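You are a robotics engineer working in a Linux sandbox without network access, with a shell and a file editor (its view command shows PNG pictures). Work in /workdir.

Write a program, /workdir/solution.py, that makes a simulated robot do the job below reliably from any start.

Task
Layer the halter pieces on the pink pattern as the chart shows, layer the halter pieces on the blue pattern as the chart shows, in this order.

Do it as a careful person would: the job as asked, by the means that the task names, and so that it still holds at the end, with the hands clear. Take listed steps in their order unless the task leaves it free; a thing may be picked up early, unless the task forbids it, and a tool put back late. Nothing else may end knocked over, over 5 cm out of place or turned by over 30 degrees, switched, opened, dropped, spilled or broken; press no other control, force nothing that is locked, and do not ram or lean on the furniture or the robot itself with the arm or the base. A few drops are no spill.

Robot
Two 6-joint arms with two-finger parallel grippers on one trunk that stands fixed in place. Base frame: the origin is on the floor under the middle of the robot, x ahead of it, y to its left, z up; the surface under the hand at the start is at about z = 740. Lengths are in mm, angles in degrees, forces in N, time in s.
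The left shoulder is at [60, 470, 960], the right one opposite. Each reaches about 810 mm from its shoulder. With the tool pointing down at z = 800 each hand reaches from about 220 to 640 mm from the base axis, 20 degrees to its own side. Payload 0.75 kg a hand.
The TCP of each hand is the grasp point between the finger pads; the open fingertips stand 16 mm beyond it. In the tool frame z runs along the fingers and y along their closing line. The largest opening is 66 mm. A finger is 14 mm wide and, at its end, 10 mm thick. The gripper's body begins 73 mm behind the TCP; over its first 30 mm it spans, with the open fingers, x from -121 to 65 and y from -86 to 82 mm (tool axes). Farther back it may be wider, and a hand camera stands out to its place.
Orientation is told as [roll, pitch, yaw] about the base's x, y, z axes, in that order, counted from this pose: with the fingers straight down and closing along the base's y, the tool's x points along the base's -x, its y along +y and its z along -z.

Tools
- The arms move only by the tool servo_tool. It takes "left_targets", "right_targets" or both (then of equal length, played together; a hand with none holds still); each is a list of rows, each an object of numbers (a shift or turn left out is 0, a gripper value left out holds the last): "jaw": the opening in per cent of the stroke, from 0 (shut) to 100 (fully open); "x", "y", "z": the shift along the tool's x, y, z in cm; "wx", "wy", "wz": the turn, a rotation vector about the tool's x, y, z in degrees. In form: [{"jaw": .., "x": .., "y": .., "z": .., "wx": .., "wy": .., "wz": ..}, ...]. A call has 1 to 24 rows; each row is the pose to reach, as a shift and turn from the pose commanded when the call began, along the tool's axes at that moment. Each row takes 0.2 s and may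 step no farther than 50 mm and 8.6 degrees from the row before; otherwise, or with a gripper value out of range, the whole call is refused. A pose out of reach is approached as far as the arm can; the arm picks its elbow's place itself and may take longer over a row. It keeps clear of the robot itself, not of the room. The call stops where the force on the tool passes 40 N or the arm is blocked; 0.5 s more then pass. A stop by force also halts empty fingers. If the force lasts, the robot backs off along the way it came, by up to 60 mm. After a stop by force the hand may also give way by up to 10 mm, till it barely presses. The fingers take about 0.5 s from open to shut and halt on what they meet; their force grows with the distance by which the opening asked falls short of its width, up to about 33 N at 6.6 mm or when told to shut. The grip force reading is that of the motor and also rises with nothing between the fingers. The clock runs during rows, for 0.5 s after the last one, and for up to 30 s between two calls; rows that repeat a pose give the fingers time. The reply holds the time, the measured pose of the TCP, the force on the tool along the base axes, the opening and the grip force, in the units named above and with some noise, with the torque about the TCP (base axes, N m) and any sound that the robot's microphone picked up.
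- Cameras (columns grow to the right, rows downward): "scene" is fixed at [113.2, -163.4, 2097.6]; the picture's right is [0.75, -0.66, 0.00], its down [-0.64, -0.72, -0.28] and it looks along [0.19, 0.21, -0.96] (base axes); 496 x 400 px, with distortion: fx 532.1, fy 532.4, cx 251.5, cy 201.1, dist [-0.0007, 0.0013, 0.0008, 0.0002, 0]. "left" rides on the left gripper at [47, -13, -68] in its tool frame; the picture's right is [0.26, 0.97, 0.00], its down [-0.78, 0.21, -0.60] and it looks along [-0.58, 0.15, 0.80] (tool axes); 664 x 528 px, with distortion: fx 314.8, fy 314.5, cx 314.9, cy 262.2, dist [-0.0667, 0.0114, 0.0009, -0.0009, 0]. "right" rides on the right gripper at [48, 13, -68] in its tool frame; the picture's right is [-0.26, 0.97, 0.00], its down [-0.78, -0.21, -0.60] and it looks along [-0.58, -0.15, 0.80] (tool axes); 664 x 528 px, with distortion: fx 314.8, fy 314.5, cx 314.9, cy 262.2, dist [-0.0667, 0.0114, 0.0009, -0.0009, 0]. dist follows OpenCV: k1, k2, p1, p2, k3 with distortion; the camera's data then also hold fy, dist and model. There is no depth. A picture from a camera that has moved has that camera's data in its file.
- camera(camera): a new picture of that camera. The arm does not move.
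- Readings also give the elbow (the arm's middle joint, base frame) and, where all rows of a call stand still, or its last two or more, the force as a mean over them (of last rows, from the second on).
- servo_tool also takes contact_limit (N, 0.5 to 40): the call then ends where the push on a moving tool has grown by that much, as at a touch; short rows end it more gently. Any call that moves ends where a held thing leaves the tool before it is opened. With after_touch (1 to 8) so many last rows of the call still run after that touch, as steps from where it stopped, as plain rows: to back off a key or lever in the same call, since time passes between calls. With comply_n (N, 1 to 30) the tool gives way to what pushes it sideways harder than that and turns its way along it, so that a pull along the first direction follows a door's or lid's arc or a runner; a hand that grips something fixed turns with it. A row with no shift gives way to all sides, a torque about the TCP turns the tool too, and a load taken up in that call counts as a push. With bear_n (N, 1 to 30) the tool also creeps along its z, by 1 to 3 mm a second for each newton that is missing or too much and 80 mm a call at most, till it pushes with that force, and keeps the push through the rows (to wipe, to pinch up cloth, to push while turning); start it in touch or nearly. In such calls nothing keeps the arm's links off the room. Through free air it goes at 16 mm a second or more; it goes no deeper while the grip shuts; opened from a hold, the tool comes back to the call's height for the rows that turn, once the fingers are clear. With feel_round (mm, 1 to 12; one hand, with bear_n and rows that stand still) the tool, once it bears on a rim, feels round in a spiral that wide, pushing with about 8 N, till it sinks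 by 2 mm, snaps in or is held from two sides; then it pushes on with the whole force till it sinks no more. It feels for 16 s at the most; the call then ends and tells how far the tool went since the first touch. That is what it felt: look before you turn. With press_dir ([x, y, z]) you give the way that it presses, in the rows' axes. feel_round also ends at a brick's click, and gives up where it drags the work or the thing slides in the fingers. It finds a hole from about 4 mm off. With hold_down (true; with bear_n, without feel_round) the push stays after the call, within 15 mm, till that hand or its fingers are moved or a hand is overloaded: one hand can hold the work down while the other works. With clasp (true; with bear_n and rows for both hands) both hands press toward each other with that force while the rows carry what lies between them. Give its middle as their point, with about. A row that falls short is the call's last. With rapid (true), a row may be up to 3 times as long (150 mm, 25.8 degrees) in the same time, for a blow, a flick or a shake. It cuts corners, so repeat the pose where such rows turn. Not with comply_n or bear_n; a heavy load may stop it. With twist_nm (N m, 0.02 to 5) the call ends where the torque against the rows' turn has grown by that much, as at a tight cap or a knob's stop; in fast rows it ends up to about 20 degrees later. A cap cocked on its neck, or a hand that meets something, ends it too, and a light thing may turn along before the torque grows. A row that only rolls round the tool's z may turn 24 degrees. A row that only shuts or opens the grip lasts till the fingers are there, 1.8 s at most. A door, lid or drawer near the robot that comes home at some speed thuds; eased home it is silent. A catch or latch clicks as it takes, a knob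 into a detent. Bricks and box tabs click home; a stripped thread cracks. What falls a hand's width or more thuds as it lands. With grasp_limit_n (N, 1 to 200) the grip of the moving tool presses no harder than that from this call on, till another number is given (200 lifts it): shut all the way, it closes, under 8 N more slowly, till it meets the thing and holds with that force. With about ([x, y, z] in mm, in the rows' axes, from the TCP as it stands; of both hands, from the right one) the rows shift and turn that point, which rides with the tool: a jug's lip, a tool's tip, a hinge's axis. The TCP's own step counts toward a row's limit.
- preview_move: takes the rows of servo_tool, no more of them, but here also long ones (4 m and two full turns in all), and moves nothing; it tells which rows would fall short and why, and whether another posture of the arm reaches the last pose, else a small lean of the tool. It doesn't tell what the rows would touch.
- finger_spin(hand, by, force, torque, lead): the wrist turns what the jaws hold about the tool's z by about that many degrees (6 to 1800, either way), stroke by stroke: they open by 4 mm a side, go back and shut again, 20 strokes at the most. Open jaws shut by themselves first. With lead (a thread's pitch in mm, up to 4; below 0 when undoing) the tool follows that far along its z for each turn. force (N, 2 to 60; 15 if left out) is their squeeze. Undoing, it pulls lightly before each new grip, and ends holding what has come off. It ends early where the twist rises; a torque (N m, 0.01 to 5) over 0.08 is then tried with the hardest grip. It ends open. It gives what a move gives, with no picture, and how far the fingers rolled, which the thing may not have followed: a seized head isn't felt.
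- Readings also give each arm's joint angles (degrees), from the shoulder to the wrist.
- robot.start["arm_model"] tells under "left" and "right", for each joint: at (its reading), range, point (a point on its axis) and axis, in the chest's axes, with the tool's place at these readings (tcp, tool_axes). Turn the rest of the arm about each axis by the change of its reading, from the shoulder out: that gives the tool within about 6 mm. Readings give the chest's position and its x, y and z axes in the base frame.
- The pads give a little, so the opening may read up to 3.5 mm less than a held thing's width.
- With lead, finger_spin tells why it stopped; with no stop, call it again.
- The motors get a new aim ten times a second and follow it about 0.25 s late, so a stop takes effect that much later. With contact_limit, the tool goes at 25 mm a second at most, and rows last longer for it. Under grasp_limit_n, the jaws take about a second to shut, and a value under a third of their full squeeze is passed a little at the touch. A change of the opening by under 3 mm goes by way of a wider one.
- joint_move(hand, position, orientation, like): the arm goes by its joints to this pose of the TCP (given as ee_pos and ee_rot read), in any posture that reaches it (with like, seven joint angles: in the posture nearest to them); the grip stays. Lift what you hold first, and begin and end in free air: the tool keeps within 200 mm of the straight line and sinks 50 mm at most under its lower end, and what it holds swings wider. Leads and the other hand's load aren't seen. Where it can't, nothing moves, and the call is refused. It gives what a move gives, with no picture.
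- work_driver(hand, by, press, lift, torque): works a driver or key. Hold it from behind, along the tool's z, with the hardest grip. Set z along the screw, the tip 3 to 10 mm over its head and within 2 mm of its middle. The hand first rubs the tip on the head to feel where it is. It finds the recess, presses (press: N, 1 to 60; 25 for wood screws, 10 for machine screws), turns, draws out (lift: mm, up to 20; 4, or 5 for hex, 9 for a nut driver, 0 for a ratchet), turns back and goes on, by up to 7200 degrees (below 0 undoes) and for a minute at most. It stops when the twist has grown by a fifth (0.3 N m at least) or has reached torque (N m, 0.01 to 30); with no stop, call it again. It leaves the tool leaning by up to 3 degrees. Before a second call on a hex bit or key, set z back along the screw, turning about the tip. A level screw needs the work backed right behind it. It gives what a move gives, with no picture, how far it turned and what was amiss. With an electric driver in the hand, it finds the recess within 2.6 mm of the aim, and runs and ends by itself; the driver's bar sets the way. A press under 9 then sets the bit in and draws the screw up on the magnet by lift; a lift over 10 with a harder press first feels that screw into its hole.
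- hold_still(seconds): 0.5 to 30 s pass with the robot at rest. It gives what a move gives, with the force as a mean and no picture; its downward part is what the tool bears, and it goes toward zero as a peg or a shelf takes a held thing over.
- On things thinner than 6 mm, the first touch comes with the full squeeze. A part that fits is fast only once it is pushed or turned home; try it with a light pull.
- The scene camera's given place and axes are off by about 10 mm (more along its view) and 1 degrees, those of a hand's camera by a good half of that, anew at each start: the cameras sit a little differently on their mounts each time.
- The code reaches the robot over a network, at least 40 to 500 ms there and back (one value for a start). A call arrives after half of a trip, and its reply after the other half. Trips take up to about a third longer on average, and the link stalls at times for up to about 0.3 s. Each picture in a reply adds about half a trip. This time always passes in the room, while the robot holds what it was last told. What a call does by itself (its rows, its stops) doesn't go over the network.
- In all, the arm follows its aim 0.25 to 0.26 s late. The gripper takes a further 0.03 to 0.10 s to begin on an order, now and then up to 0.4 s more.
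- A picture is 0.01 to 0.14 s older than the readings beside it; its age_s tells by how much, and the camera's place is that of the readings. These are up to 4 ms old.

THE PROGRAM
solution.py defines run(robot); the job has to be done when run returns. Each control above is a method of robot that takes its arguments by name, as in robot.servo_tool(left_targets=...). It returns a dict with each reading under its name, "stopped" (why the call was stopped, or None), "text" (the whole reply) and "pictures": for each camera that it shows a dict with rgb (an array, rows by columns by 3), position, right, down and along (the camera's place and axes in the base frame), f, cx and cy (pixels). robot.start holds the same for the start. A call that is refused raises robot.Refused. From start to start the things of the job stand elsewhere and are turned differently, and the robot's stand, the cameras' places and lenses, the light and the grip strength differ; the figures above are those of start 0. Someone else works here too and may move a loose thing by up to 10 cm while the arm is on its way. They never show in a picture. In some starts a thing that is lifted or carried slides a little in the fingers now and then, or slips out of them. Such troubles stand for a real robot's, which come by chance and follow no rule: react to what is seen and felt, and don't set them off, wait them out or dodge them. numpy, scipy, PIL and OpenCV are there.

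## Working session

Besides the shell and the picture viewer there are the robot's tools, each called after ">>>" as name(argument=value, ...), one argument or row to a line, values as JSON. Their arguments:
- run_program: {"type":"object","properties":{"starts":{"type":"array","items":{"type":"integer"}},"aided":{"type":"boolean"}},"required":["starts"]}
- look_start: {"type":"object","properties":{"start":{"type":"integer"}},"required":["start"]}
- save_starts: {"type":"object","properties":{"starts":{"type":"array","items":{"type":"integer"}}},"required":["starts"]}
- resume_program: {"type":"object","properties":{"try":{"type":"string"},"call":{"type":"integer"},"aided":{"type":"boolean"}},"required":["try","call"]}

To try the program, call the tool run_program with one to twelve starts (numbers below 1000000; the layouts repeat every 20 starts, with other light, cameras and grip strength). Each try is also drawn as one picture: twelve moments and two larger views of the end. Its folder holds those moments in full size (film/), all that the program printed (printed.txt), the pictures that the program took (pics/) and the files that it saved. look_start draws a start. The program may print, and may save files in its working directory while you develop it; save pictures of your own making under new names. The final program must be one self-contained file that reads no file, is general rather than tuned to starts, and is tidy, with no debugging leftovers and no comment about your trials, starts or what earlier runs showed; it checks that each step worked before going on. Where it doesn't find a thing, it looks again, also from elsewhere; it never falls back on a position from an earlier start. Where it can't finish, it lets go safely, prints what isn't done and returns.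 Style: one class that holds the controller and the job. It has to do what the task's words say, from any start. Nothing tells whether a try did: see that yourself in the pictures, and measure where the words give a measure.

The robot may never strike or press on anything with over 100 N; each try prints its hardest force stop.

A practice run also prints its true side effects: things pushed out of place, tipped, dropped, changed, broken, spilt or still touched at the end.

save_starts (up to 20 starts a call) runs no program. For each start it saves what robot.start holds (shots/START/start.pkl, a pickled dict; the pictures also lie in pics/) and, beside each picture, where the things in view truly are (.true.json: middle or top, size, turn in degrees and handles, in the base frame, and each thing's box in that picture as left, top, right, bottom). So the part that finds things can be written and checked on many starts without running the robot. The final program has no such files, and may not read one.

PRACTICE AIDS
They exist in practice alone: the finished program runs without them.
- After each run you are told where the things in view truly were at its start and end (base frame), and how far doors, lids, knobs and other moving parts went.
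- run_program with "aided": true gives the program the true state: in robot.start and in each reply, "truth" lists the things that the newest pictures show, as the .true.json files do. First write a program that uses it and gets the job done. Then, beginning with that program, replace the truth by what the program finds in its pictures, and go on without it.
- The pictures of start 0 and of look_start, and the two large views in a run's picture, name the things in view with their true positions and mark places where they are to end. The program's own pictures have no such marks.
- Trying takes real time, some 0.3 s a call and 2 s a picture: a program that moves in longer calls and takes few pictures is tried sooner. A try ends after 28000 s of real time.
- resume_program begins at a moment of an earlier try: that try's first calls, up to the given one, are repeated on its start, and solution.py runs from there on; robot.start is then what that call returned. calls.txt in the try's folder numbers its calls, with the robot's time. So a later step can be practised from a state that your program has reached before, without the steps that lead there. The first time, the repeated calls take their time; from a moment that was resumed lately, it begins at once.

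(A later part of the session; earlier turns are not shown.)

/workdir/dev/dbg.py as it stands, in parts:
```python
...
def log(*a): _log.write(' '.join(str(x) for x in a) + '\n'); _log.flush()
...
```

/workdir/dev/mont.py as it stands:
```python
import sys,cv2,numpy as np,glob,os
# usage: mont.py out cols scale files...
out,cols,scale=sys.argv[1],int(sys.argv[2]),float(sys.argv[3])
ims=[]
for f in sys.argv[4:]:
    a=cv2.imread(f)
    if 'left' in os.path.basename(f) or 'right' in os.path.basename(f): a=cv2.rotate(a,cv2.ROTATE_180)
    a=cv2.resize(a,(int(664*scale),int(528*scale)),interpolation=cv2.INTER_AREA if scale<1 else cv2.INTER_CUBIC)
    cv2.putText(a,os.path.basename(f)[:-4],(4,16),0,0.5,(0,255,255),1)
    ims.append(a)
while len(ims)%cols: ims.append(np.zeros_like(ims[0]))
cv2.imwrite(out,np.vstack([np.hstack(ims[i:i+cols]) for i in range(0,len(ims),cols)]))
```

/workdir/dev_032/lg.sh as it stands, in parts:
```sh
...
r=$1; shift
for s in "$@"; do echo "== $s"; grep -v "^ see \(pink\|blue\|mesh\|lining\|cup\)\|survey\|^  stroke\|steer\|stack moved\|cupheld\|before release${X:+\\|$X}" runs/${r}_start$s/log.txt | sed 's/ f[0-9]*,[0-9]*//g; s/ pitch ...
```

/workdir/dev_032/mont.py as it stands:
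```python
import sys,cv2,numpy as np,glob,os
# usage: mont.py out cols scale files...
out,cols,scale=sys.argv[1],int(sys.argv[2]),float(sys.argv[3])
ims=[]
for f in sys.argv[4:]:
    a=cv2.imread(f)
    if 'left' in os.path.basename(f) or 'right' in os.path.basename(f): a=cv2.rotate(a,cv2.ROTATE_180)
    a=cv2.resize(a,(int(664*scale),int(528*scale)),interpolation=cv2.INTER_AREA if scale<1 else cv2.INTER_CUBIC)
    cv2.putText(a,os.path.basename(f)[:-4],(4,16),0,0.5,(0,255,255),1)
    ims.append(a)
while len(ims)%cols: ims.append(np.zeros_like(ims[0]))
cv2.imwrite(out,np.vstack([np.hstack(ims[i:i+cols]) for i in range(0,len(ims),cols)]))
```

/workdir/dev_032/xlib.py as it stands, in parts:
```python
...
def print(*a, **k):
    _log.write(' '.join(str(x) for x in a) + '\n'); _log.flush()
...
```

>>> run_program(
  starts=[20,21,22,23,24,32,35,36,26,27],
  aided=true,
)

```text
start 20: the program ran to its end; ended at 821 s after 515 calls; force stops 3, the hardest at 40 N; side effects: none; picture: runs/033_start20/film.png
truly, at the start (base frame, mm): gold piece middle [379.0, 466.0, 750.0]; gold piece middle [555.0, 120.0, 750.0]; mesh piece middle [521.0, 293.0, 750.0]; mesh piece middle [345.0, -226.0, 750.0]; lining piece middle [345.0, 120.0, 750.0]; lining piece middle [521.0, -53.0, 750.0]; triangle cup middle [526.0, 466.0, 763.0]; triangle cup middle [526.0, -226.0, 763.0]; pink pattern middle [362.0, 293.0, 751.0], turned -90.0 degrees; blue pattern middle [362.0, -53.0, 751.0], turned -90.0 degrees; green work board middle [450.0, 120.0, 744.0], turned -90.0 degrees
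truly, at the end (base frame, mm): gold piece middle [342.0, 291.0, 754.0]; gold piece middle [353.0, -47.0, 754.0]; mesh piece middle [343.0, 293.0, 756.0]; mesh piece middle [343.0, -54.0, 755.0]; lining piece middle [344.0, 294.0, 757.0]; lining piece middle [349.0, -56.0, 757.0]; triangle cup middle [350.0, 291.0, 771.0]; triangle cup middle [347.0, -51.0, 771.0]; pink pattern middle [362.0, 293.0, 751.0], turned -90.0 degrees; blue pattern middle [362.0, -53.0, 751.0], turned -90.0 degrees; skirt on a hanger middle [598.0, -625.0, 1092.0], turned -178.0 degrees; green work board middle [450.0, 120.0, 744.0], turned -90.0 degrees; blouse on a hanger middle [594.0, -702.0, 1118.0], turned 178.0 degrees
The pink pattern is layered.
The blue pattern is layered.

start 21: the program ran to its end; ended at 626 s after 406 calls; force stops 4, the hardest at 40 N; side effects: none; picture: runs/033_start21/film.png
truly, at the start (base frame, mm): gold piece middle [330.0, 316.0, 750.0]; gold piece middle [505.0, -30.0, 750.0]; mesh piece middle [471.0, 143.0, 750.0]; mesh piece middle [294.0, -376.0, 750.0]; lining piece middle [295.0, -30.0, 750.0]; lining piece middle [470.0, -203.0, 750.0]; triangle cup middle [476.0, 316.0, 763.0]; triangle cup middle [476.0, -376.0, 763.0]; pink pattern middle [312.0, 143.0, 751.0], turned -90.0 degrees; blue pattern middle [312.0, -203.0, 751.0], turned -90.0 degrees; green work board middle [400.0, -30.0, 744.0], turned -90.0 degrees; black thumb nut middle [715.0, -290.0, 1175.0], turned -90.0 degrees; black thumb nut middle [715.0, -230.0, 1175.0], turned -90.0 degrees; chart middle [754.0, -207.0, 873.0], turned -85.0 degrees; winder bed middle [760.0, -30.0, 1200.0], turned -90.0 degrees
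truly, at the end (base frame, mm): gold piece middle [293.0, 145.0, 754.0]; gold piece middle [296.0, -206.0, 754.0]; mesh piece middle [295.0, 144.0, 756.0]; mesh piece middle [295.0, -206.0, 756.0]; lining piece middle [295.0, 146.0, 757.0]; lining piece middle [295.0, -206.0, 757.0]; triangle cup middle [295.0, 143.0, 771.0]; triangle cup middle [298.0, -202.0, 771.0]; pink pattern middle [312.0, 143.0, 751.0], turned -90.0 degrees; blue pattern middle [312.0, -204.0, 751.0], turned -90.0 degrees; skirt on a hanger middle [548.0, -775.0, 1092.0], turned -178.0 degrees; black thumb nut middle [715.0, -290.0, 1175.0], turned -90.0 degrees
The pink pattern is layered.
The blue pattern is layered.

start 22: the program ran to its end; ended at 871 s after 504 calls; force stops 4, the hardest at 40 N; side effects: none; picture: runs/033_start22/film.png
truly, at the start (base frame, mm): gold piece middle [329.0, 466.0, 750.0]; gold piece middle [505.0, 120.0, 750.0]; mesh piece middle [471.0, 293.0, 750.0]; mesh piece middle [295.0, -226.0, 750.0]; lining piece middle [295.0, 120.0, 750.0]; lining piece middle [471.0, -53.0, 750.0]; triangle cup middle [476.0, 466.0, 763.0]; triangle cup middle [476.0, -226.0, 763.0]; pink pattern middle [312.0, 293.0, 751.0], turned -90.0 degrees; blue pattern middle [312.0, -53.0, 751.0], turned -90.0 degrees; green work board middle [400.0, 120.0, 744.0], turned -90.0 degrees; chart middle [729.0, -34.0, 873.0], turned -85.0 degrees; black thumb nut middle [715.0, -80.0, 1175.0], turned -90.0 degrees; black thumb nut middle [715.0, -140.0, 1175.0], turned -90.0 degrees
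truly, at the end (base frame, mm): gold piece middle [296.0, 291.0, 754.0]; gold piece middle [293.0, -48.0, 754.0]; mesh piece middle [292.0, 294.0, 756.0]; mesh piece middle [295.0, -52.0, 756.0]; lining piece middle [294.0, 294.0, 757.0]; lining piece middle [295.0, -57.0, 757.0]; triangle cup middle [298.0, 292.0, 771.0]; triangle cup middle [298.0, -54.0, 771.0]; pink pattern middle [312.0, 293.0, 751.0], turned -90.0 degrees; blue pattern middle [311.0, -51.0, 751.0], turned -90.0 degrees; skirt on a hanger middle [548.0, -625.0, 1092.0], turned -178.0 degrees; green work board middle [400.0, 120.0, 744.0], turned -90.0 degrees; blouse on a hanger middle [544.0, -702.0, 1118.0], turned 178.0 degrees
The pink pattern is layered.
The blue pattern is layered.

start 23: the program ran to its end; ended at 662 s after 391 calls; force stops 3, the hardest at 42 N; side effects: ht gold is still touched; picture: runs/033_start23/film.png
truly, at the start (base frame, mm): gold piece middle [330.0, 316.0, 750.0]; gold piece middle [505.0, -30.0, 750.0]; mesh piece middle [471.0, 143.0, 750.0]; mesh piece middle [294.0, -376.0, 750.0]; lining piece middle [295.0, -30.0, 750.0]; lining piece middle [470.0, -203.0, 750.0]; triangle cup middle [476.0, 316.0, 763.0]; triangle cup middle [476.0, -376.0, 763.0]; pink pattern middle [312.0, 143.0, 751.0], turned -90.0 degrees; blue pattern middle [312.0, -203.0, 751.0], turned -90.0 degrees; green work board middle [400.0, -30.0, 744.0], turned -90.0 degrees; black thumb nut middle [715.0, -230.0, 1175.0], turned -90.0 degrees; black thumb nut middle [715.0, -290.0, 1175.0], turned -90.0 degrees
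truly, at the end (base frame, mm): gold piece middle [293.0, 142.0, 754.0]; gold piece middle [332.0, -387.0, 872.0]; mesh piece middle [294.0, 149.0, 756.0]; mesh piece middle [295.0, -376.0, 750.0]; lining piece middle [296.0, 149.0, 757.0]; lining piece middle [471.0, -203.0, 750.0]; triangle cup middle [296.0, 144.0, 771.0]; triangle cup middle [476.0, -376.0, 763.0]; pink pattern middle [312.0, 143.0, 751.0], turned -90.0 degrees; blue pattern middle [312.0, -203.0, 751.0], turned -90.0 degrees; skirt on a hanger middle [548.0, -775.0, 1092.0], turned -178.0 degrees; chart middle [716.0, -222.0, 873.0], turned -88.0 degrees; green work board middle [400.0, -30.0, 744.0], turned -90.0 degrees; black thumb nut middle [715.0, -290.0, 1175.0], turned -90.0 degrees
Stopped: the gold piece is not where it was.
The pink pattern is layered.
Not done on the blue pattern: gold, mesh, lining, cup.

start 24: the program ran to its end; ended at 823 s after 398 calls; force stops 2, the hardest at 40 N; side effects: none; picture: runs/033_start24/film.png
truly, at the start (base frame, mm): gold piece middle [330.0, 316.0, 750.0]; gold piece middle [505.0, -30.0, 750.0]; mesh piece middle [471.0, 143.0, 750.0]; mesh piece middle [294.0, -376.0, 750.0]; lining piece middle [295.0, -30.0, 750.0]; lining piece middle [470.0, -203.0, 750.0]; triangle cup middle [476.0, 316.0, 763.0]; triangle cup middle [476.0, -376.0, 763.0]; pink pattern middle [312.0, 143.0, 751.0], turned -90.0 degrees; blue pattern middle [312.0, -203.0, 751.0], turned -90.0 degrees; green work board middle [400.0, -30.0, 744.0], turned -90.0 degrees; black thumb nut middle [715.0, -230.0, 1175.0], turned -90.0 degrees; chart middle [740.0, -207.0, 873.0], turned -94.0 degrees
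truly, at the end (base frame, mm): gold piece middle [295.0, 141.0, 754.0]; gold piece middle [293.0, -203.0, 754.0]; mesh piece middle [296.0, 146.0, 755.0]; mesh piece middle [298.0, -206.0, 756.0]; lining piece middle [296.0, 146.0, 757.0]; lining piece middle [297.0, -208.0, 759.0]; triangle cup middle [298.0, 138.0, 771.0]; triangle cup middle [296.0, -202.0, 774.0]; pink pattern middle [312.0, 143.0, 751.0], turned -90.0 degrees; blue pattern middle [312.0, -203.0, 751.0], turned -90.0 degrees; skirt on a hanger middle [548.0, -775.0, 1092.0], turned -178.0 degrees
The pink pattern is layered.
The blue pattern is layered.

start 32: the program ran to its end; ended at 795 s after 496 calls; force stops 7, the hardest at 40 N; side effects: none; picture: runs/033_start32/film.png
truly, at the start (base frame, mm): gold piece middle [330.0, 416.0, 750.0]; gold piece middle [505.0, 70.0, 750.0]; mesh piece middle [471.0, 243.0, 750.0]; mesh piece middle [294.0, -276.0, 750.0]; lining piece middle [295.0, 70.0, 750.0]; lining piece middle [471.0, -103.0, 750.0]; triangle cup middle [476.0, 416.0, 763.0]; triangle cup middle [476.0, -276.0, 763.0]; pink pattern middle [312.0, 243.0, 751.0], turned -90.0 degrees; blue pattern middle [312.0, -103.0, 751.0], turned -90.0 degrees; green work board middle [400.0, 70.0, 744.0], turned -90.0 degrees; chart middle [744.0, -36.0, 873.0], turned -89.0 degrees
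truly, at the end (base frame, mm): gold piece middle [296.0, 241.0, 754.0]; gold piece middle [295.0, -107.0, 754.0]; mesh piece middle [292.0, 245.0, 755.0]; mesh piece middle [295.0, -106.0, 756.0]; lining piece middle [296.0, 243.0, 757.0]; lining piece middle [297.0, -107.0, 757.0]; triangle cup middle [299.0, 239.0, 771.0]; triangle cup middle [298.0, -103.0, 771.0]; pink pattern middle [312.0, 243.0, 751.0], turned -90.0 degrees; blue pattern middle [312.0, -103.0, 751.0], turned -90.0 degrees; skirt on a hanger middle [548.0, -675.0, 1092.0], turned -178.0 degrees; green work board middle [400.0, 70.0, 744.0], turned -90.0 degrees; blouse on a hanger middle [544.0, -753.0, 1118.0], turned 178.0 degrees
The pink pattern is layered.
The blue pattern is layered.

start 35: the program ran to its end; ended at 816 s after 471 calls; force stops 2, the hardest at 40 N; side effects: none; picture: runs/033_start35/film.png
truly, at the start (base frame, mm): gold piece middle [380.0, 416.0, 750.0]; gold piece middle [555.0, 70.0, 750.0]; mesh piece middle [521.0, 243.0, 750.0]; mesh piece middle [344.0, -276.0, 750.0]; lining piece middle [345.0, 70.0, 750.0]; lining piece middle [521.0, -103.0, 750.0]; triangle cup middle [526.0, 416.0, 763.0]; triangle cup middle [526.0, -276.0, 763.0]; pink pattern middle [362.0, 243.0, 751.0], turned -90.0 degrees; blue pattern middle [362.0, -103.0, 751.0], turned -90.0 degrees; green work board middle [450.0, 70.0, 744.0], turned -90.0 degrees
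truly, at the end (base frame, mm): gold piece middle [358.0, 245.0, 755.0]; gold piece middle [343.0, -102.0, 756.0]; mesh piece middle [344.0, 242.0, 757.0]; mesh piece middle [345.0, -276.0, 750.0]; lining piece middle [343.0, 245.0, 759.0]; lining piece middle [521.0, -103.0, 750.0]; triangle cup middle [346.0, 244.0, 774.0]; triangle cup middle [526.0, -276.0, 763.0]; pink pattern middle [363.0, 243.0, 751.0], turned -90.0 degrees; blue pattern middle [362.0, -103.0, 751.0], turned -90.0 degrees; skirt on a hanger middle [598.0, -675.0, 1092.0], turned -178.0 degrees; green work board middle [450.0, 70.0, 744.0], turned -90.0 degrees
Stopped: the gold piece has moved.
The pink pattern is layered.
Not done on the blue pattern: gold, mesh, lining, cup.

start 36: the program ran to its end; ended at 766 s after 419 calls; force stops 4, the hardest at 40 N; side effects: none; picture: runs/033_start36/film.png
truly, at the start (base frame, mm): gold piece middle [279.0, 366.0, 750.0]; gold piece middle [455.0, 20.0, 750.0]; mesh piece middle [421.0, 193.0, 750.0]; mesh piece middle [245.0, -326.0, 750.0]; lining piece middle [245.0, 20.0, 750.0]; lining piece middle [421.0, -153.0, 750.0]; triangle cup middle [426.0, 366.0, 763.0]; triangle cup middle [426.0, -326.0, 763.0]; pink pattern middle [262.0, 193.0, 751.0], turned -90.0 degrees; blue pattern middle [262.0, -153.0, 751.0], turned -90.0 degrees; green work board middle [350.0, 20.0, 744.0], turned -90.0 degrees; black thumb nut middle [665.0, -180.0, 1175.0], turned -90.0 degrees; empty bobbin middle [665.0, 200.0, 1175.0], turned -90.0 degrees; brass thumb nut middle [665.0, 255.0, 1175.0], turned -90.0 degrees
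truly, at the end (base frame, mm): gold piece middle [246.0, 193.0, 754.0]; gold piece middle [451.0, 28.0, 754.0]; mesh piece middle [245.0, 195.0, 756.0]; mesh piece middle [245.0, -326.0, 750.0]; lining piece middle [245.0, 195.0, 757.0]; lining piece middle [421.0, -153.0, 750.0]; triangle cup middle [247.0, 194.0, 771.0]; triangle cup middle [426.0, -326.0, 763.0]; pink pattern middle [262.0, 193.0, 751.0], turned -90.0 degrees; blue pattern middle [262.0, -153.0, 751.0], turned -90.0 degrees; skirt on a hanger middle [498.0, -725.0, 1092.0], turned -178.0 degrees; brass thumb nut middle [665.0, 255.0, 1175.0], turned -90.0 degrees; empty bobbin middle [665.0, 200.0, 1175.0], turned -90.0 degrees
Stopped: the gold piece has moved.
The pink pattern is layered.
Not done on the blue pattern: gold, mesh, lining, cup.

start 26: the program ran to its end; ended at 911 s after 582 calls; force stops 6, the hardest at 49 N; side effects: ht gold is still touched; picture: runs/033_start26/film.png
truly, at the start (base frame, mm): gold piece middle [330.0, 316.0, 750.0]; gold piece middle [505.0, -30.0, 750.0]; mesh piece middle [471.0, 143.0, 750.0]; mesh piece middle [294.0, -376.0, 750.0]; lining piece middle [295.0, -30.0, 750.0]; lining piece middle [470.0, -203.0, 750.0]; triangle cup middle [476.0, 316.0, 763.0]; triangle cup middle [476.0, -376.0, 763.0]; pink pattern middle [312.0, 143.0, 751.0], turned -90.0 degrees; blue pattern middle [312.0, -203.0, 751.0], turned -90.0 degrees; green work board middle [400.0, -30.0, 744.0], turned -90.0 degrees; empty bobbin middle [715.0, 150.0, 1175.0], turned -90.0 degrees; brass thumb nut middle [715.0, 205.0, 1175.0], turned -90.0 degrees; tension spring middle [715.0, 260.0, 1177.0], turned -90.0 degrees; spool cap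 middle [715.0, 315.0, 1175.0], turned -90.0 degrees; bronze washer middle [778.0, 150.0, 1178.0], turned -90.0 degrees
truly, at the end (base frame, mm): gold piece middle [293.0, 139.0, 754.0]; gold piece middle [339.0, -381.0, 891.0]; mesh piece middle [296.0, 148.0, 756.0]; mesh piece middle [295.0, -376.0, 750.0]; lining piece middle [296.0, 146.0, 757.0]; lining piece middle [471.0, -203.0, 750.0]; triangle cup middle [298.0, 138.0, 771.0]; triangle cup middle [476.0, -377.0, 763.0]; pink pattern middle [312.0, 143.0, 751.0], turned -90.0 degrees; blue pattern middle [312.0, -204.0, 751.0], turned -90.0 degrees; skirt on a hanger middle [548.0, -775.0, 1092.0], turned -178.0 degrees; spool cap middle [715.0, 315.0, 1175.0], turned -90.0 degrees
Stopped: the gold piece is not where it was.
The pink pattern is layered.
Not done on the blue pattern: gold, mesh, lining, cup.

start 27: the program ran to its end; ended at 725 s after 443 calls; force stops 7, the hardest at 40 N; side effects: none; picture: runs/033_start27/film.png
truly, at the start (base frame, mm): gold piece middle [330.0, 466.0, 750.0]; gold piece middle [505.0, 120.0, 750.0]; mesh piece middle [471.0, 293.0, 750.0]; mesh piece middle [294.0, -226.0, 750.0]; lining piece middle [295.0, 120.0, 750.0]; lining piece middle [471.0, -53.0, 750.0]; triangle cup middle [476.0, 466.0, 763.0]; triangle cup middle [476.0, -226.0, 763.0]; pink pattern middle [312.0, 293.0, 751.0], turned -90.0 degrees; blue pattern middle [312.0, -53.0, 751.0], turned -90.0 degrees; green work board middle [400.0, 120.0, 744.0], turned -90.0 degrees; chart middle [756.0, -65.0, 873.0], turned -85.0 degrees
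truly, at the end (base frame, mm): gold piece middle [295.0, 292.0, 754.0]; gold piece middle [292.0, -55.0, 754.0]; mesh piece middle [294.0, 295.0, 756.0]; mesh piece middle [288.0, -53.0, 756.0]; lining piece middle [293.0, 294.0, 757.0]; lining piece middle [292.0, -57.0, 757.0]; triangle cup middle [296.0, 291.0, 771.0]; triangle cup middle [298.0, -50.0, 771.0]; pink pattern middle [312.0, 293.0, 751.0], turned -90.0 degrees; blue pattern middle [311.0, -54.0, 751.0], turned -89.0 degrees; skirt on a hanger middle [548.0, -625.0, 1092.0], turned -178.0 degrees; green work board middle [400.0, 120.0, 744.0], turned -90.0 degrees; blouse on a hanger middle [544.0, -703.0, 1118.0], turned 178.0 degrees
The pink pattern is layered.
The blue pattern is layered.
```

```bash
cd /workdir; for s in 23 26 35 36; do echo "== $s"; sed -n '/RESULT pink cup/,$p' runs/033_start$s/log.txt | cut -c1-135 | head -42; done
```

```text
== 23
RESULT pink cup True [0.2 1.1] -0.5 f 0.96 true [1. 1.] top 757/761/763/786 t353
 see glitter r [487.5 -33.3] -179.9 fit 0.89 1.00 t353
  tow flip r corner 0 facing -1 bend 12.0 cost 169 to [400.  -55.1] 12.1
  there True [ 0.6 -0.5] f 0.99 1.00
  pinch r [-5.2] h -1.5 pitch 0.0 skew 0.0 o 1.5 lands 1 stops 1
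 see plain r [400.9 -58.5] 13.8 fit 0.32 0.47 t398
  tow home r corner -1 facing 1 bend -13.9 cost 58 to [ 310.7 -206.3] -0.1
  there False [-8.3 10.6] f 0.63 1.00
TROUBLE <run_path>.GiveUp: the fingers got no firm hold of the gold piece
survey 470 [22, 22] [array([0., 0.]), array([0., 0.])] gold3 mesh1 lini1 cup1 pink0 blue1
LIES blue plain [[-41, 57], [43, 29], [-3, 105]] f whole 0.10 rim 0.79 true [-20.  57.] top 914 pic 43
RESULT blue gold False 473
TROUBLE <run_path>.GiveUp: the gold piece is not where it was
survey 532 [29, 30] [array([0., 0.]), array([0., 0.])] gold3 mesh1 lini1 cup1 pink0 blue1
LIES blue plain [[-38, 55], [53, 35], [4, 107]] f whole 0.11 rim 0.79 true [-17.  58.] top 913 pic 46
RESULT blue gold False 535
TROUBLE <run_path>.GiveUp: the gold piece is not where it was
survey 593 [36, 38] [array([0., 0.]), array([0., 0.])] gold3 mesh1 lini1 cup1 pink0 blue1
LIES blue plain [[-39, 55], [53, 45], [4, 109]] f whole 0.10 rim 0.79 true [-17.  60.] top 910 pic 49
RESULT blue gold False 595
TROUBLE <run_path>.GiveUp: the gold piece is not where it was
survey 654 [43, 46] [array([0., 0.]), array([0., 0.])] gold3 mesh1 lini1 cup1 pink0 blue1
LIES blue plain [[-43, 54], [47, 32], [0, 104]] f whole 0.10 rim 0.80 true [-20.  57.] top 909 pic 52
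RESULT blue gold False 657
== 26
RESULT pink cup True [ 2.2 -4.1] 0.6 f 0.95 true [ 3. -5.] top 757/760/762/786 t351
 see glitter r [486.1 -30.6] -180.0 fit 0.94 1.00 t351
  tow flip r corner 0 facing -1 bend 12.0 cost 177 to [398.5 -52.4] 12.0
  there True [0.2 0.2] f 0.99 1.00
  pinch r [-7.1] h 0.4 pitch 0.0 skew 0.0 o 1.6 lands 1 stops 0
 see plain r [392.7 -48.3] 9.9 fit 0.98 1.00 t393
  tow home r corner -1 facing -1 bend -9.9 cost 133 to [ 309.3 -203.7] -0.1
  there True [-0.6  0.6] f 1.00 1.00
  pinch r [-6.6] h 0.4 pitch 0.0 skew 0.0 o 2.0 lands 1 stops 1
LIES blue plain [[-6, -5], [7, 0], [-2, 10]] f whole 0.13 rim 0.73 true [3. 7.] top 783 pic 42
  stroke [-50.  -42.4] [ 2.5 -9.7]
LIES blue plain [[-6, -5], [7, 0], [-8, 15]] f whole 0.17 rim 0.73 true [3. 8.] top 779 pic 43
  stroke [-54.  -37.9] [  7.8 -15.2]
LIES blue plain [[0, -7], [9, -7], [-7, 15]] f whole 0.19 rim 0.71 true [6. 3.] top 774 pic 44
  stroke [-52.3 -38.5] [  7.  -15.4]
LIES blue plain [[6, -11], [11, -20], [-1, 8]] f whole 0.36 rim 0.72 true [10. -6.] top 773 pic 45
  stroke [-37.3  31.6] [-10.   17.3]
LIES blue plain [[0, 1], [7, -3], [-5, 26]] f whole 0.18 rim 0.70 true [6. 8.] top 773 pic 46
RESULT blue gold False 562
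 see plain r [ 313.7 -193.7] -6.9 fit 0.43 0.62 t562
  tow shift r corner 0 facing 1 bend 84.0 cost 681 to [383.4  26.3] 77.1
  there True [-3.1 -0.1] f 0.99 1.00
  pinch r [-7.2] h 2.7 pitch 0.0 skew 0.0 o 1.5 lands 0 stops 0
 see plain l [393.1  21.4] 84.6 fit 0.81 0.98 t614
  tow shift l corner 1 facing 1 bend -24.0 cost 220 to [348.1  24.4] 60.6
  there True [ 1.4 -0.2] f 0.99 1.00
  pinch l [-6.9] h 1.1 pitch 0.0 skew 0.0 o 1.4 lands 1 stops 1
 see plain l [344.6  23.6] 59.3 fit 0.55 0.72 t665
  tow home r corner -1 facing 1 bend -59.4 cost 56 to [ 309.3 -203.7] -0.1
  there True [-0.9 -0.8] f 0.83 0.92
  pinch r [-8.3] h 0.6 pitch 0.0 skew 0.0 o 1.4 lands 1 stops 1
LIES blue plain [[-1, -8], [8, 0], [-8, 12]] f whole 0.43 rim 0.68 true [2. 2.] top 769 pic 56
  stroke [-53.8 -41. ] [  7.8 -12.3]
LIES blue plain [[2, -11], [8, -5], [-2, 1]] f whole 0.65 rim 0.71 true [ 3. -4.] top 763 pic 57
  stroke [-42.4  44.9] [-7.8  5.4]
LIES blue plain [[-68, 122], [38, 54], [5, 70]] f whole 0.01 rim 0.88 true [-17.  66.] top 927 pic 58
RESULT blue gold False 785
TROUBLE <run_path>.GiveUp: the gold piece is not where it was
survey 845 [28, 33] [array([0., 0.]), array([0., 0.])] gold3 mesh1 lini1 cup1 pink0 blue1
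LIES blue plain [[-69, 121], [37, 52], [-11, 75]] f whole 0.12 rim 0.88 true [-14.  60.] top 917 pic 61
RESULT blue gold False 848
TROUBLE <run_path>.GiveUp: the gold piece is not where it was
== 35
RESULT pink cup True [-0.8  1.6] -0.8 f 0.93 true [0. 1.] top 761/763/764/788 t478
 see glitter l [535.4  70.3] 179.9 fit 0.94 1.00 t478
  tow flip l corner 0 facing -1 bend -12.0 cost 180 to [476.9  89. ] -12.1
  there True [0.5 0.3] f 0.99 1.00
  pinch l [-9.] h -0.6 pitch 0.0 skew -0.0 o 1.9 lands 1 stops 0
 see plain l [485.6  82.1] -15.7 fit 0.25 0.35 t521
  tow home l corner -1 facing 1 bend 15.6 cost 96 to [ 358.5 -102.5] -0.0
  there False [-6.6  6.9] f 0.99 1.00
TROUBLE <run_path>.GiveUp: the fingers got no firm hold of the gold piece
survey 599 [29, 19] [array([0., 0.]), array([0., 0.])] gold1 mesh1 lini1 cup1 pink0 blue1
LIES blue plain None f whole 0.00 rim 0.90 true [127. 191.] top 769 pic 61
RESULT blue gold False 603
 see plain l [488.1  82.6] -15.0 fit 0.29 0.41 t603
  tow home l corner -1 facing 1 bend 15.0 cost 91 to [ 358.5 -102.5] -0.0
  there True [1.7 0.7] f 0.75 0.92
  pinch l [-7.2] h -0.4 pitch 0.0 skew 0.0 o 1.8 lands 1 stops 1
LIES blue plain [[-60, 38], [5, -6], [10, -6]] f whole 0.46 rim 0.79 true [-2.  1.] top 768 pic 65
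RESULT blue gold False 675
 see plain r [ 365.  -106.2] 1.9 fit 0.44 0.53 t675
  tow shift r corner 0 facing 1 bend 108.0 cost 584 to [348.2  85.1] 109.9
  there False [0.3 0.3] f 0.00 0.00
TROUBLE <run_path>.GiveUp: the gold piece has moved
survey 741 [37, 29] [array([0., 0.]), array([0., 0.])] gold1 mesh1 lini1 cup1 pink0 blue0
LIES blue plain [[-62, 38], [5, -6], [11, -6]] f whole 0.46 rim 0.78 true [-2.  1.] top 768 pic 70
RESULT blue gold False 745
 see plain r [ 365.1 -106.1] 1.9 fit 0.43 0.53 t745
  tow shift r corner 0 facing 1 bend 108.0 cost 582 to [348.4  85.2] 109.9
  there False [ 0.  -0.2] f 0.00 0.00
TROUBLE <run_path>.GiveUp: the gold piece has moved
survey 807 [42, 38] [array([0., 0.]), array([0., 0.])] gold1 mesh1 lini1 cup1 pink0 blue0
LIES blue plain [[-62, 38], [5, -6], [11, -6]] f whole 0.46 rim 0.79 true [-2.  1.] top 768 pic 75
RESULT blue gold False 811
== 36
RESULT pink cup True [1.  0.8] 0.5 f 0.95 true [2. 1.] top 757/760/763/786 t392
 see glitter l [435.1  18.3] 179.7 fit 0.87 1.00 t392
  tow flip r corner 0 facing -1 bend -24.0 cost 175 to [442.8   8.3] -24.3
  there True [ 0.6 -0. ] f 0.99 1.00
  pinch r [-6.9] h -0.1 pitch 0.0 skew 0.0 o 1.5 lands 1 stops 1
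 see plain l [454.6  14.3] -26.5 fit 0.95 1.00 t436
  tow home r corner -1 facing 1 bend 26.4 cost 115 to [ 258.2 -154.3] -0.1
  there True [-1.3 -1.5] f 1.00 1.00
  pinch r [-5.3] h -0.2 pitch 0.0 skew 0.0 o 0.8 lands 1 stops 0
TROUBLE <run_path>.GiveUp: the right hand cannot reach [ 229. -166.  794.]
survey 522 [27, 17] [array([0., 0.]), array([0., 0.])] gold1 mesh1 lini1 cup1 pink0 blue1
LIES blue plain None f whole 0.00 rim 0.94 true [206. 181.] top 775 pic 42
RESULT blue gold False 525
 see plain l [452.9  12.3] -24.6 fit 0.23 0.34 t525
  tow home r corner -1 facing 1 bend 24.5 cost 124 to [ 258.2 -154.3] -0.1
  there False [0. 0.] f 0.00 0.00
TROUBLE <run_path>.GiveUp: the gold piece has moved
survey 600 [35, 23] [array([0., 0.]), array([0., 0.])] gold1 mesh1 lini1 cup1 pink0 blue1
LIES blue plain None f whole 0.00 rim 0.94 true [206. 181.] top 775 pic 47
RESULT blue gold False 604
 see plain l [453.1  12.1] -24.0 fit 0.24 0.31 t604
  tow home r corner -1 facing 1 bend 23.9 cost 129 to [ 258.2 -154.3] -0.1
  there False [0. 0.] f 0.00 0.00
TROUBLE <run_path>.GiveUp: the gold piece has moved
survey 678 [43, 29] [array([0., 0.]), array([0., 0.])] gold1 mesh1 lini1 cup1 pink0 blue1
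LIES blue plain None f whole 0.00 rim 0.94 true [206. 181.] top 775 pic 52
RESULT blue gold False 681
 see plain l [453.8  12.9] -24.8 fit 0.17 0.29 t681
  tow home r corner -1 facing 1 bend 24.7 cost 114 to [ 258.2 -154.3] -0.1
  there False [-0.  0.] f 0.00 0.00
TROUBLE <run_path>.GiveUp: the gold piece has moved
survey 757 [51, 35] [array([0., 0.]), array([0., 0.])] gold1 mesh1 lini1 cup1 pink0 blue1
LIES blue plain None f whole 0.00 rim 0.94 true [206. 181.] top 775 pic 57
RESULT blue gold False 761
```

```bash
cd /workdir && for s in 23 26 35 36; do ls runs/033_start$s | grep "^x_.*png" | sed -n '/seegold/,$p' | tail -n +25 | tr '\n' ' ' | sed 's/.png//g; s/x_//g' | cut -c1-700; echo; done
```

```text
030_stack_left 031_seecup_left 032_there_left 033_stack_right 034_heldcup_right 035_stack_left 036_seegold_right 038_there_right 039_seegold_right 041_there_right 043_stack_right 044_seegold_left 046_stack_right 047_seegold_left 049_stack_right 050_seegold_left 052_stack_right 

030_stack_left 031_seecup_left 032_there_left 033_stack_right 034_heldcup_right 035_stack_left 036_seegold_right 038_there_right 039_seegold_right 041_there_right 042_stack_right 043_stack_right 044_stack_right 045_stack_right 046_stack_right 047_seegold_right 049_there_right 050_seegold_left 052_there_left 053_seegold_left 055_there_right 056_stack_right 057_stack_right 058_stack_right 059_seegold_left 061_stack_right 062_seegold_right 064_stack_right 

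030_heldmesh_right 031_heldmesh_right 032_heldmesh_right 033_heldmesh_right 034_heldmesh_right 035_stack_left 036_stack_left 037_stack_left 038_seelining_left 039_there_left 040_stack_right 041_heldlining_right 042_heldlining_right 043_heldlining_right 044_heldlining_right 045_heldlining_right 046_heldlining_right 047_heldlining_right 048_stack_left 049_seecup_left 050_there_left 051_stack_right 052_heldcup_right 053_stack_left 054_seegold_left 056_there_left 057_seegold_left 059_there_left 061_stack_right 062_seegold_left 064_there_left 065_stack_right 066_seegold_right 068_there_right 070_stack_right 071_seegold_right 073_there_right 075_stack_right 

031_there_left 032_stack_right 033_heldcup_right 034_stack_left 035_seegold_left 037_there_right 038_seegold_left 040_there_right 042_stack_right 043_seegold_left 045_there_right 047_stack_right 048_seegold_left 050_there_right 052_stack_right 053_seegold_left 055_there_right 057_stack_right 
```

```bash
cd /workdir && R=runs/033_start; python dev/mont.py tmp/a.png 3 0.62 ${R}23/x_039_seegold_right.png ${R}23/x_041_there_right.png ${R}23/x_043_stack_right.png ${R}35/x_057_seegold_left.png ${R}35/x_059_there_left.png ${R}35/x_065_stack_right.png ${R}26/x_042_stack_right.png ${R}26/x_057_stack_right.png ${R}26/x_058_stack_right.png
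```

```text
(no output)
```

View /workdir/tmp/a.png

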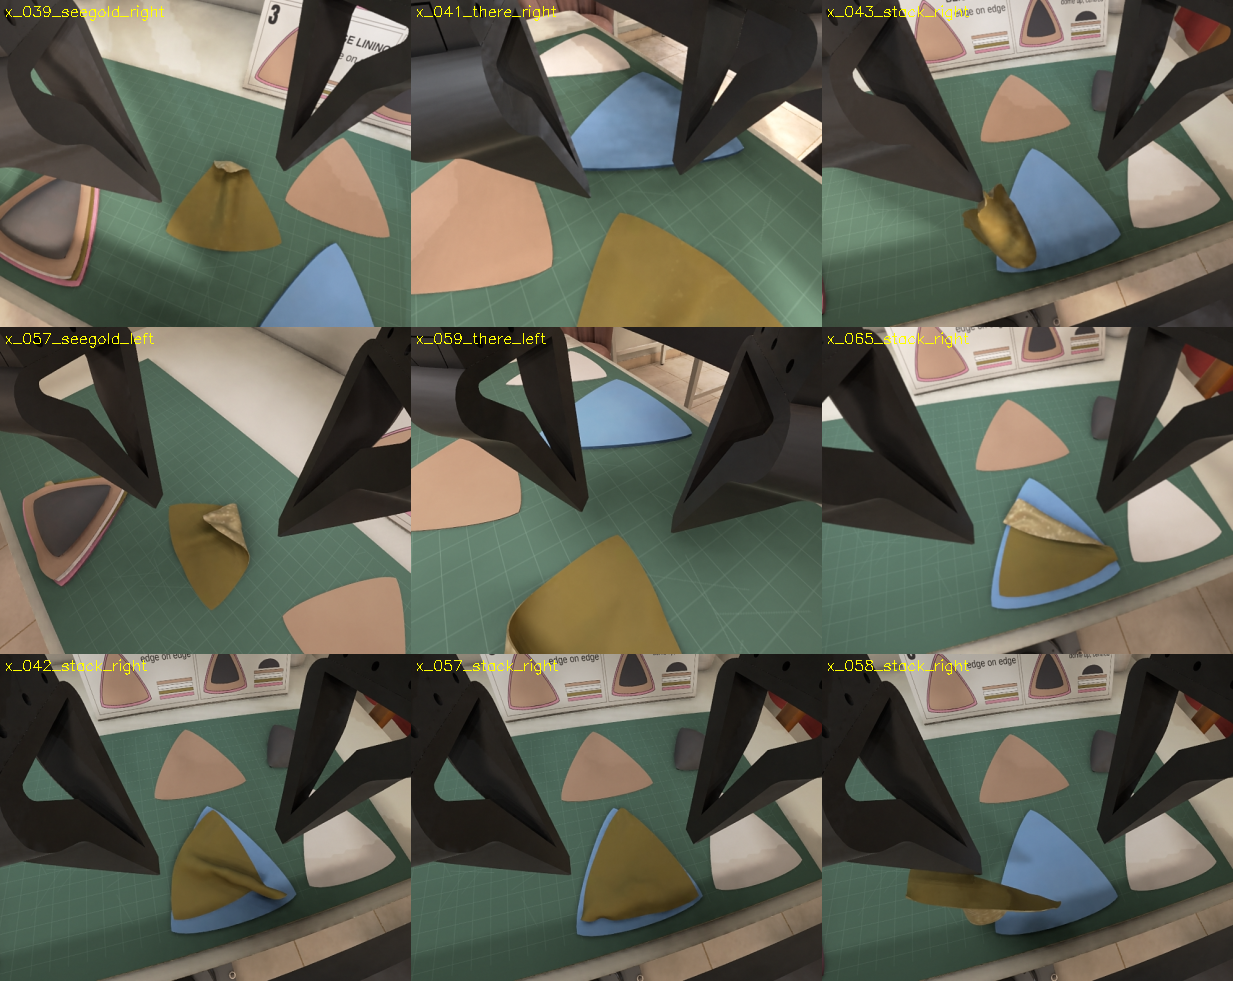

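```bash
cd /workdir && python - <<'E'
import glob,re
for f in sorted(glob.glob('runs/03[0-3]*/log.txt')):
    L=open(f).read().split('\n'); out=[]
    for i,l in enumerate(L):
        if 'tow flip' in l:
            p=next((x for x in L[i+1:i+4] if 'pinch' in x),None); s=next((x for x in L[i+1:i+8] if x.startswith(' see')),None)
            if p and s: out.append(f"{l.split()[2]} b{l.split('bend ')[1].split('.')[0]} {re.findall(r'-?[0-9.]+',p)[0]} h{p.split(' h ')[1].split()[0]} o{p.split(' o ')[1].split()[0]} fit {s.split('fit ')[1][:4]}")
    if out: print(f[5:-8].replace('start','s'),' || '.join(out))
E
for s in 20 21 22 23 24 26 27 32 35 36; do echo "$s: $(grep "^LIES\|TROUBLE\|steer" runs/033_start$s/log.txt | sed 's/ steer.*/L/; s/LIES [a-z]* //; s/ f whole/ w/; s/ rim [0-9.]* true//; s/ pic.*//; s/  */ /g; s/, /,/g; s/top //; s/plain/G/; s/mesh/M/; s/lining/N/; s/\[[^]]*\] 7/7/' | head -22| tr '\n' ';' | sed 's/ L;/L/g' | cut -c1-900)"; done
```

```text
031_s0 l b48 -7.5 h-0.1 o1.6 fit 0.96 || l b-12 -6.2 h0.2 o1.7 fit 0.93
031_s1 l b48 -5.3 h0.6 o1.5 fit 0.96 || r b12 -8.4 h0.6 o1.7 fit 0.95
031_s12 l b48 -5.3 h0.2 o1.6 fit 0.96
031_s15 l b48 -8. h-0.2 o2.6 fit 0.97 || l b12 -6.9 h0.3 o1.6 fit 0.99
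031_s16 l b84 -6.3 h2.7 o1.7 fit 0.98
031_s2 l b48 -7. h0.3 o2.1 fit 0.94 || l b-24 -6.7 h0.4 o1.8 fit 0.96
031_s3 l b48 -7.4 h1.2 o1.7 fit 0.98 || r b60 -6.2 h0.2 o1.8 fit 0.98
031_s4 l b48 -7.1 h0.2 o2.0 fit 0.97 || r b12 -7.9 h0.2 o2.5 fit 0.94
032_s0 l b48 -6.1 h0.0 o1.7 fit 0.97
032_s1 l b48 -6. h0.5 o1.6 fit 0.98 || r b12 -8.8 h0.4 o2.4 fit 0.96
032_s12 l b48 -5.3 h0.3 o1.6 fit 0.97 || l b0 -8. h0.4 o1.8 fit 0.98
032_s15 l b48 -4.4 h-0.2 o1.4 fit 0.97 || l b-12 -5.6 h0.3 o1.6 fit 0.98
032_s19 l b60 -5.9 h1.5 o1.6 fit 0.97 || r b-24 -8.2 h-0.0 o1.6 fit 0.97
032_s2 l b48 -7.2 h0.3 o1.3 fit 0.96
032_s4 l b48 -5.8 h0.1 o1.7 fit 0.98 || r b60 -5.6 h0.0 o2.0 fit 0.62
032_s5 l b48 -5.1 h0.0 o1.8 fit 0.98 || r b12 -5.3 h1.2 o1.7 fit 0.98
032_s6 l b48 -7.6 h0.9 o2.5 fit 0.66 || r b60 -8. h1.0 o1.7 fit 0.97
032_s7 l b48 -6.4 h0.6 o1.9 fit 0.98
033_s20 l b48 -5.3 h-0.4 o1.6 fit 0.98 || l b0 -5.2 h0.2 o1.7 fit 0.34
033_s21 l b48 -5.2 h1.6 o1.7 fit 0.98 || r b12 -7.3 h0.2 o1.5 fit 0.97
033_s22 l b48 -7.1 h0.5 o1.4 fit 0.98 || l b0 -9.2 h1.0 o1.9 fit 0.92
033_s23 l b48 -7.2 h-0.4 o1.9 fit 0.94 || r b12 -5.2 h-1.5 o1.5 fit 0.32
033_s24 l b48 -4.6 h1.2 o1.4 fit 0.98 || r b12 -6.1 h0.1 o1.7 fit 0.97
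033_s26 l b48 -5.9 h1.6 o1.6 fit 0.98 || r b12 -7.1 h0.4 o1.6 fit 0.98
033_s27 l b48 -7.4 h0.6 o1.7 fit 0.98 || l b0 -9.9 h0.7 o1.7 fit 0.55
033_s32 l b48 -6.1 h-0.3 o1.8 fit 0.98 || l b-12 -10.2 h0.1 o1.9 fit 0.35
033_s35 l b48 -9.3 h-0.7 o1.8 fit 0.84 || l b-12 -9. h-0.6 o1.9 fit 0.25
033_s36 l b72 -6.8 h1.9 o1.8 fit 0.93 || r b-24 -6.9 h-0.1 o1.5 fit 0.95
20: G [[-4,-2],[-2,-2],[-3,0]] w 0.74 758;LM [[-2,-1],[0,3],[-2,1]] w 0.88 757/762;LN [[1,2],[-1,3],[-1,0]] w 0.70 757/760/763;TROUBLE <run_path>.GiveUp: the fingers got no firm hold of the gold piece;G None w 0.00 755;G [[0,-1],[3,-1],[3,2]] w 0.67 758;LLM [[1,-12],[1,-6],[5,-8]] w 0.78 757/768;M [[2,4],[-3,-3],[7,-5]] w 0.90 757/760;M [[-6,-4],[-8,-7],[-3,-8]] w 0.94 757/759;M [[-1,-6],[2,1],[-5,1]] w 0.97 757/759;LN [[4,-5],[7,-1],[4,-4]] w 0.91 757/758/762;
21: G [[-2,7],[-4,-1],[2,2]] w 0.76 758;LM [[6,-1],[2,3],[2,1]] w 0.92 758/763;LN [[1,3],[4,8],[-1,7]] w 0.88 757/760/762;N [[1,2],[2,4],[-2,4]] w 0.87 757/760/761;G [[2,2],[6,4],[4,7]] w 0.71 761;G [[0,-4],[2,-3],[0,-1]] w 0.79 758;LM [[0,-4],[1,-2],[0,-4]] w 0.91 757/762;LN [[0,-4],[1,-2],[-1,-3]] w 0.94 757/761/763;
22: G [[1,-6],[5,-1],[-1,1]] w 0.85 759;LM [[-3,1],[-1,3],[-3,1]] w 0.82 757/763;LN [[0,1],[-1,3],[-2,0]] w 0.73 757/760/763;G [[1,-14],[9,-3],[-1,1]] w 0.63 758;G [[-3,-1],[2,2],[0,6]] w 0.54 758;LM [[1,-4],[2,3],[-1,-1]] w 0.77 758/761;TROUBLE <run_path>.GiveUp: the fingers got no firm hold of the N piece;N [[-186,-74],[-71,-84],[-75,-53]] w 0.32 758/761/754;LN [[0,-9],[7,-4],[1,-6]] w 0.70 757/759/762;N [[-1,-5],[-2,-4],[0,-5]] w 0.90 757/759/761;
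23: G [[-2,0],[-2,-3],[1,0]] w 0.75 759;LM [[0,5],[0,6],[0,5]] w 0.95 757/763;LN [[3,6],[0,6],[0,4]] w 0.67 757/761/763;TROUBLE <run_path>.GiveUp: the fingers got no firm hold of the gold piece;G [[-41,57],[43,29],[-3,105]] w 0.10 [-20. 57.] 914;TROUBLE <run_path>.GiveUp: the gold piece is not where it was;G [[-38,55],[53,35],[4,107]] w 0.11 [-17. 58.] 913;TROUBLE <run_path>.GiveUp: the gold piece is not where it was;G [[-39,55],[53,45],[4,109]] w 0.10 [-17. 60.] 910;TROUBLE <run_path>.GiveUp: the gold piece is not where it was;G [[-43,54],[47,32],[0,104]] w 0.10 [-20. 57.] 909;
24: G [[-5,-1],[-5,-6],[-1,-3]] w 0.71 758;G [[-2,-3],[2,-2],[-1,0]] w 0.72 758;LM [[1,3],[2,4],[0,3]] w 0.96 757/760;LN [[-1,6],[0,3],[0,1]] w 0.70 756/758/763;G [[-4,0],[-1,0],[-2,2]] w 0.73 758;LM [[0,-3],[0,0],[0,-3]] w 0.80 757/762;LN [[3,-2],[3,-5],[5,-5]] w 0.83 757/766/768;
26: G [[-3,-6],[1,-4],[-2,0]] w 0.66 760;LM [[1,3],[2,6],[-1,4]] w 0.89 758/761;LN [[1,4],[1,5],[2,0]] w 0.75 757/760/763;G [[-6,-5],[7,0],[-2,10]] w 0.13 783;G [[-6,-5],[7,0],[-8,15]] w 0.17 779;G [[0,-7],[9,-7],[-7,15]] w 0.19 774;G [[6,-11],[11,-20],[-1,8]] w 0.36 773;G [[0,1],[7,-3],[-5,26]] w 0.18 773;G [[-1,-8],[8,0],[-8,12]] w 0.43 769;G [[2,-11],[8,-5],[-2,1]] w 0.65 763;G [[-68,122],[38,54],[5,70]] w 0.01 [-17. 66.] 927;TROUBLE <run_path>.GiveUp: the gold piece is not where it was;G [[-69,121],[37,52],[-11,75]] w 0.12 [-14. 60.] 917;TROUBLE <run_path>.GiveUp: the gold piece is not where it was;G [[-69,121],[37,53],[-12,76]] w 0.13 [-14. 61.] 914;
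27: G [[-1,-2],[2,-1],[1,1]] w 0.69 760;LM [[-2,0],[1,4],[-3,3]] w 0.89 758/761;LN [[3,-2],[0,3],[-3,1]] w 0.70 757/760/763;G [[-4,0],[-1,-2],[1,1]] w 0.62 759;LM [[1,-3],[0,0],[0,-2]] w 0.81 758/761;LLLLN [[5,-12],[22,-2],[5,-2]] w 0.41 757/760/780;N [[-7,3],[-1,-3],[-1,-5]] w 0.68 757/761/773;
32: G [[0,2],[-1,-5],[5,-3]] w 0.81 758;LM [[-2,2],[-2,4],[-3,2]] w 0.88 756/762;LN [[1,3],[-2,2],[4,-2]] w 0.62 756/760/762;TROUBLE <run_path>.GiveUp: the fingers got no firm hold of the gold piece;G None w 0.00 772;TROUBLE <run_path>.GiveUp: the fingers got no firm hold of the gold piece;G None w 0.00 757;G [[5,-6],[7,-3],[4,1]] w 0.75 760;G [[-1,-4],[-1,-6],[3,-3]] w 0.75 759;LM [[0,-3],[0,-2],[0,-4]] w 0.90 757/762;LN [[2,-6],[4,-2],[0,-5]] w 0.78 756/760/763;
35: G [[0,-2],[4,2],[1,4]] w 0.72 758;LLLM [[-9,-2],[-9,-7],[-7,-6]] w 0.60 763/765;M [[-5,1],[-6,-7],[-3,-6]] w 0.74 763/765;M [[0,-3],[2,-1],[-3,2]] w 0.85 764/767;LN [[-4,1],[1,3],[-4,5]] w 0.77 762/764/766;TROUBLE <run_path>.GiveUp: the fingers got no firm hold of the gold piece;G None w 0.00 769;G [[-60,38],[5,-6],[10,-6]] w 0.46 768;TROUBLE <run_path>.GiveUp: the gold piece has moved;G [[-62,38],[5,-6],[11,-6]] w 0.46 768;TROUBLE <run_path>.GiveUp: the gold piece has moved;G [[-62,38],[5,-6],[11,-6]] w 0.46 768;
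36: G [[1,-14],[7,-6],[-1,-2]] w 0.71 758;G [[-1,2],[0,-3],[3,1]] w 0.60 758;LM [[2,3],[1,4],[-1,2]] w 0.83 758/764;LN [[2,4],[-1,3],[0,0]] w 0.68 757/760/763;TROUBLE <run_path>.GiveUp: the right hand cannot reach [ 229. -166. 794.];G None w 0.00 775;TROUBLE <run_path>.GiveUp: the gold piece has moved;G None w 0.00 775;TROUBLE <run_path>.GiveUp: the gold piece has moved;G None w 0.00 775;TROUBLE <run_path>.GiveUp: the gold piece has moved;G None w 0.00 775;
```

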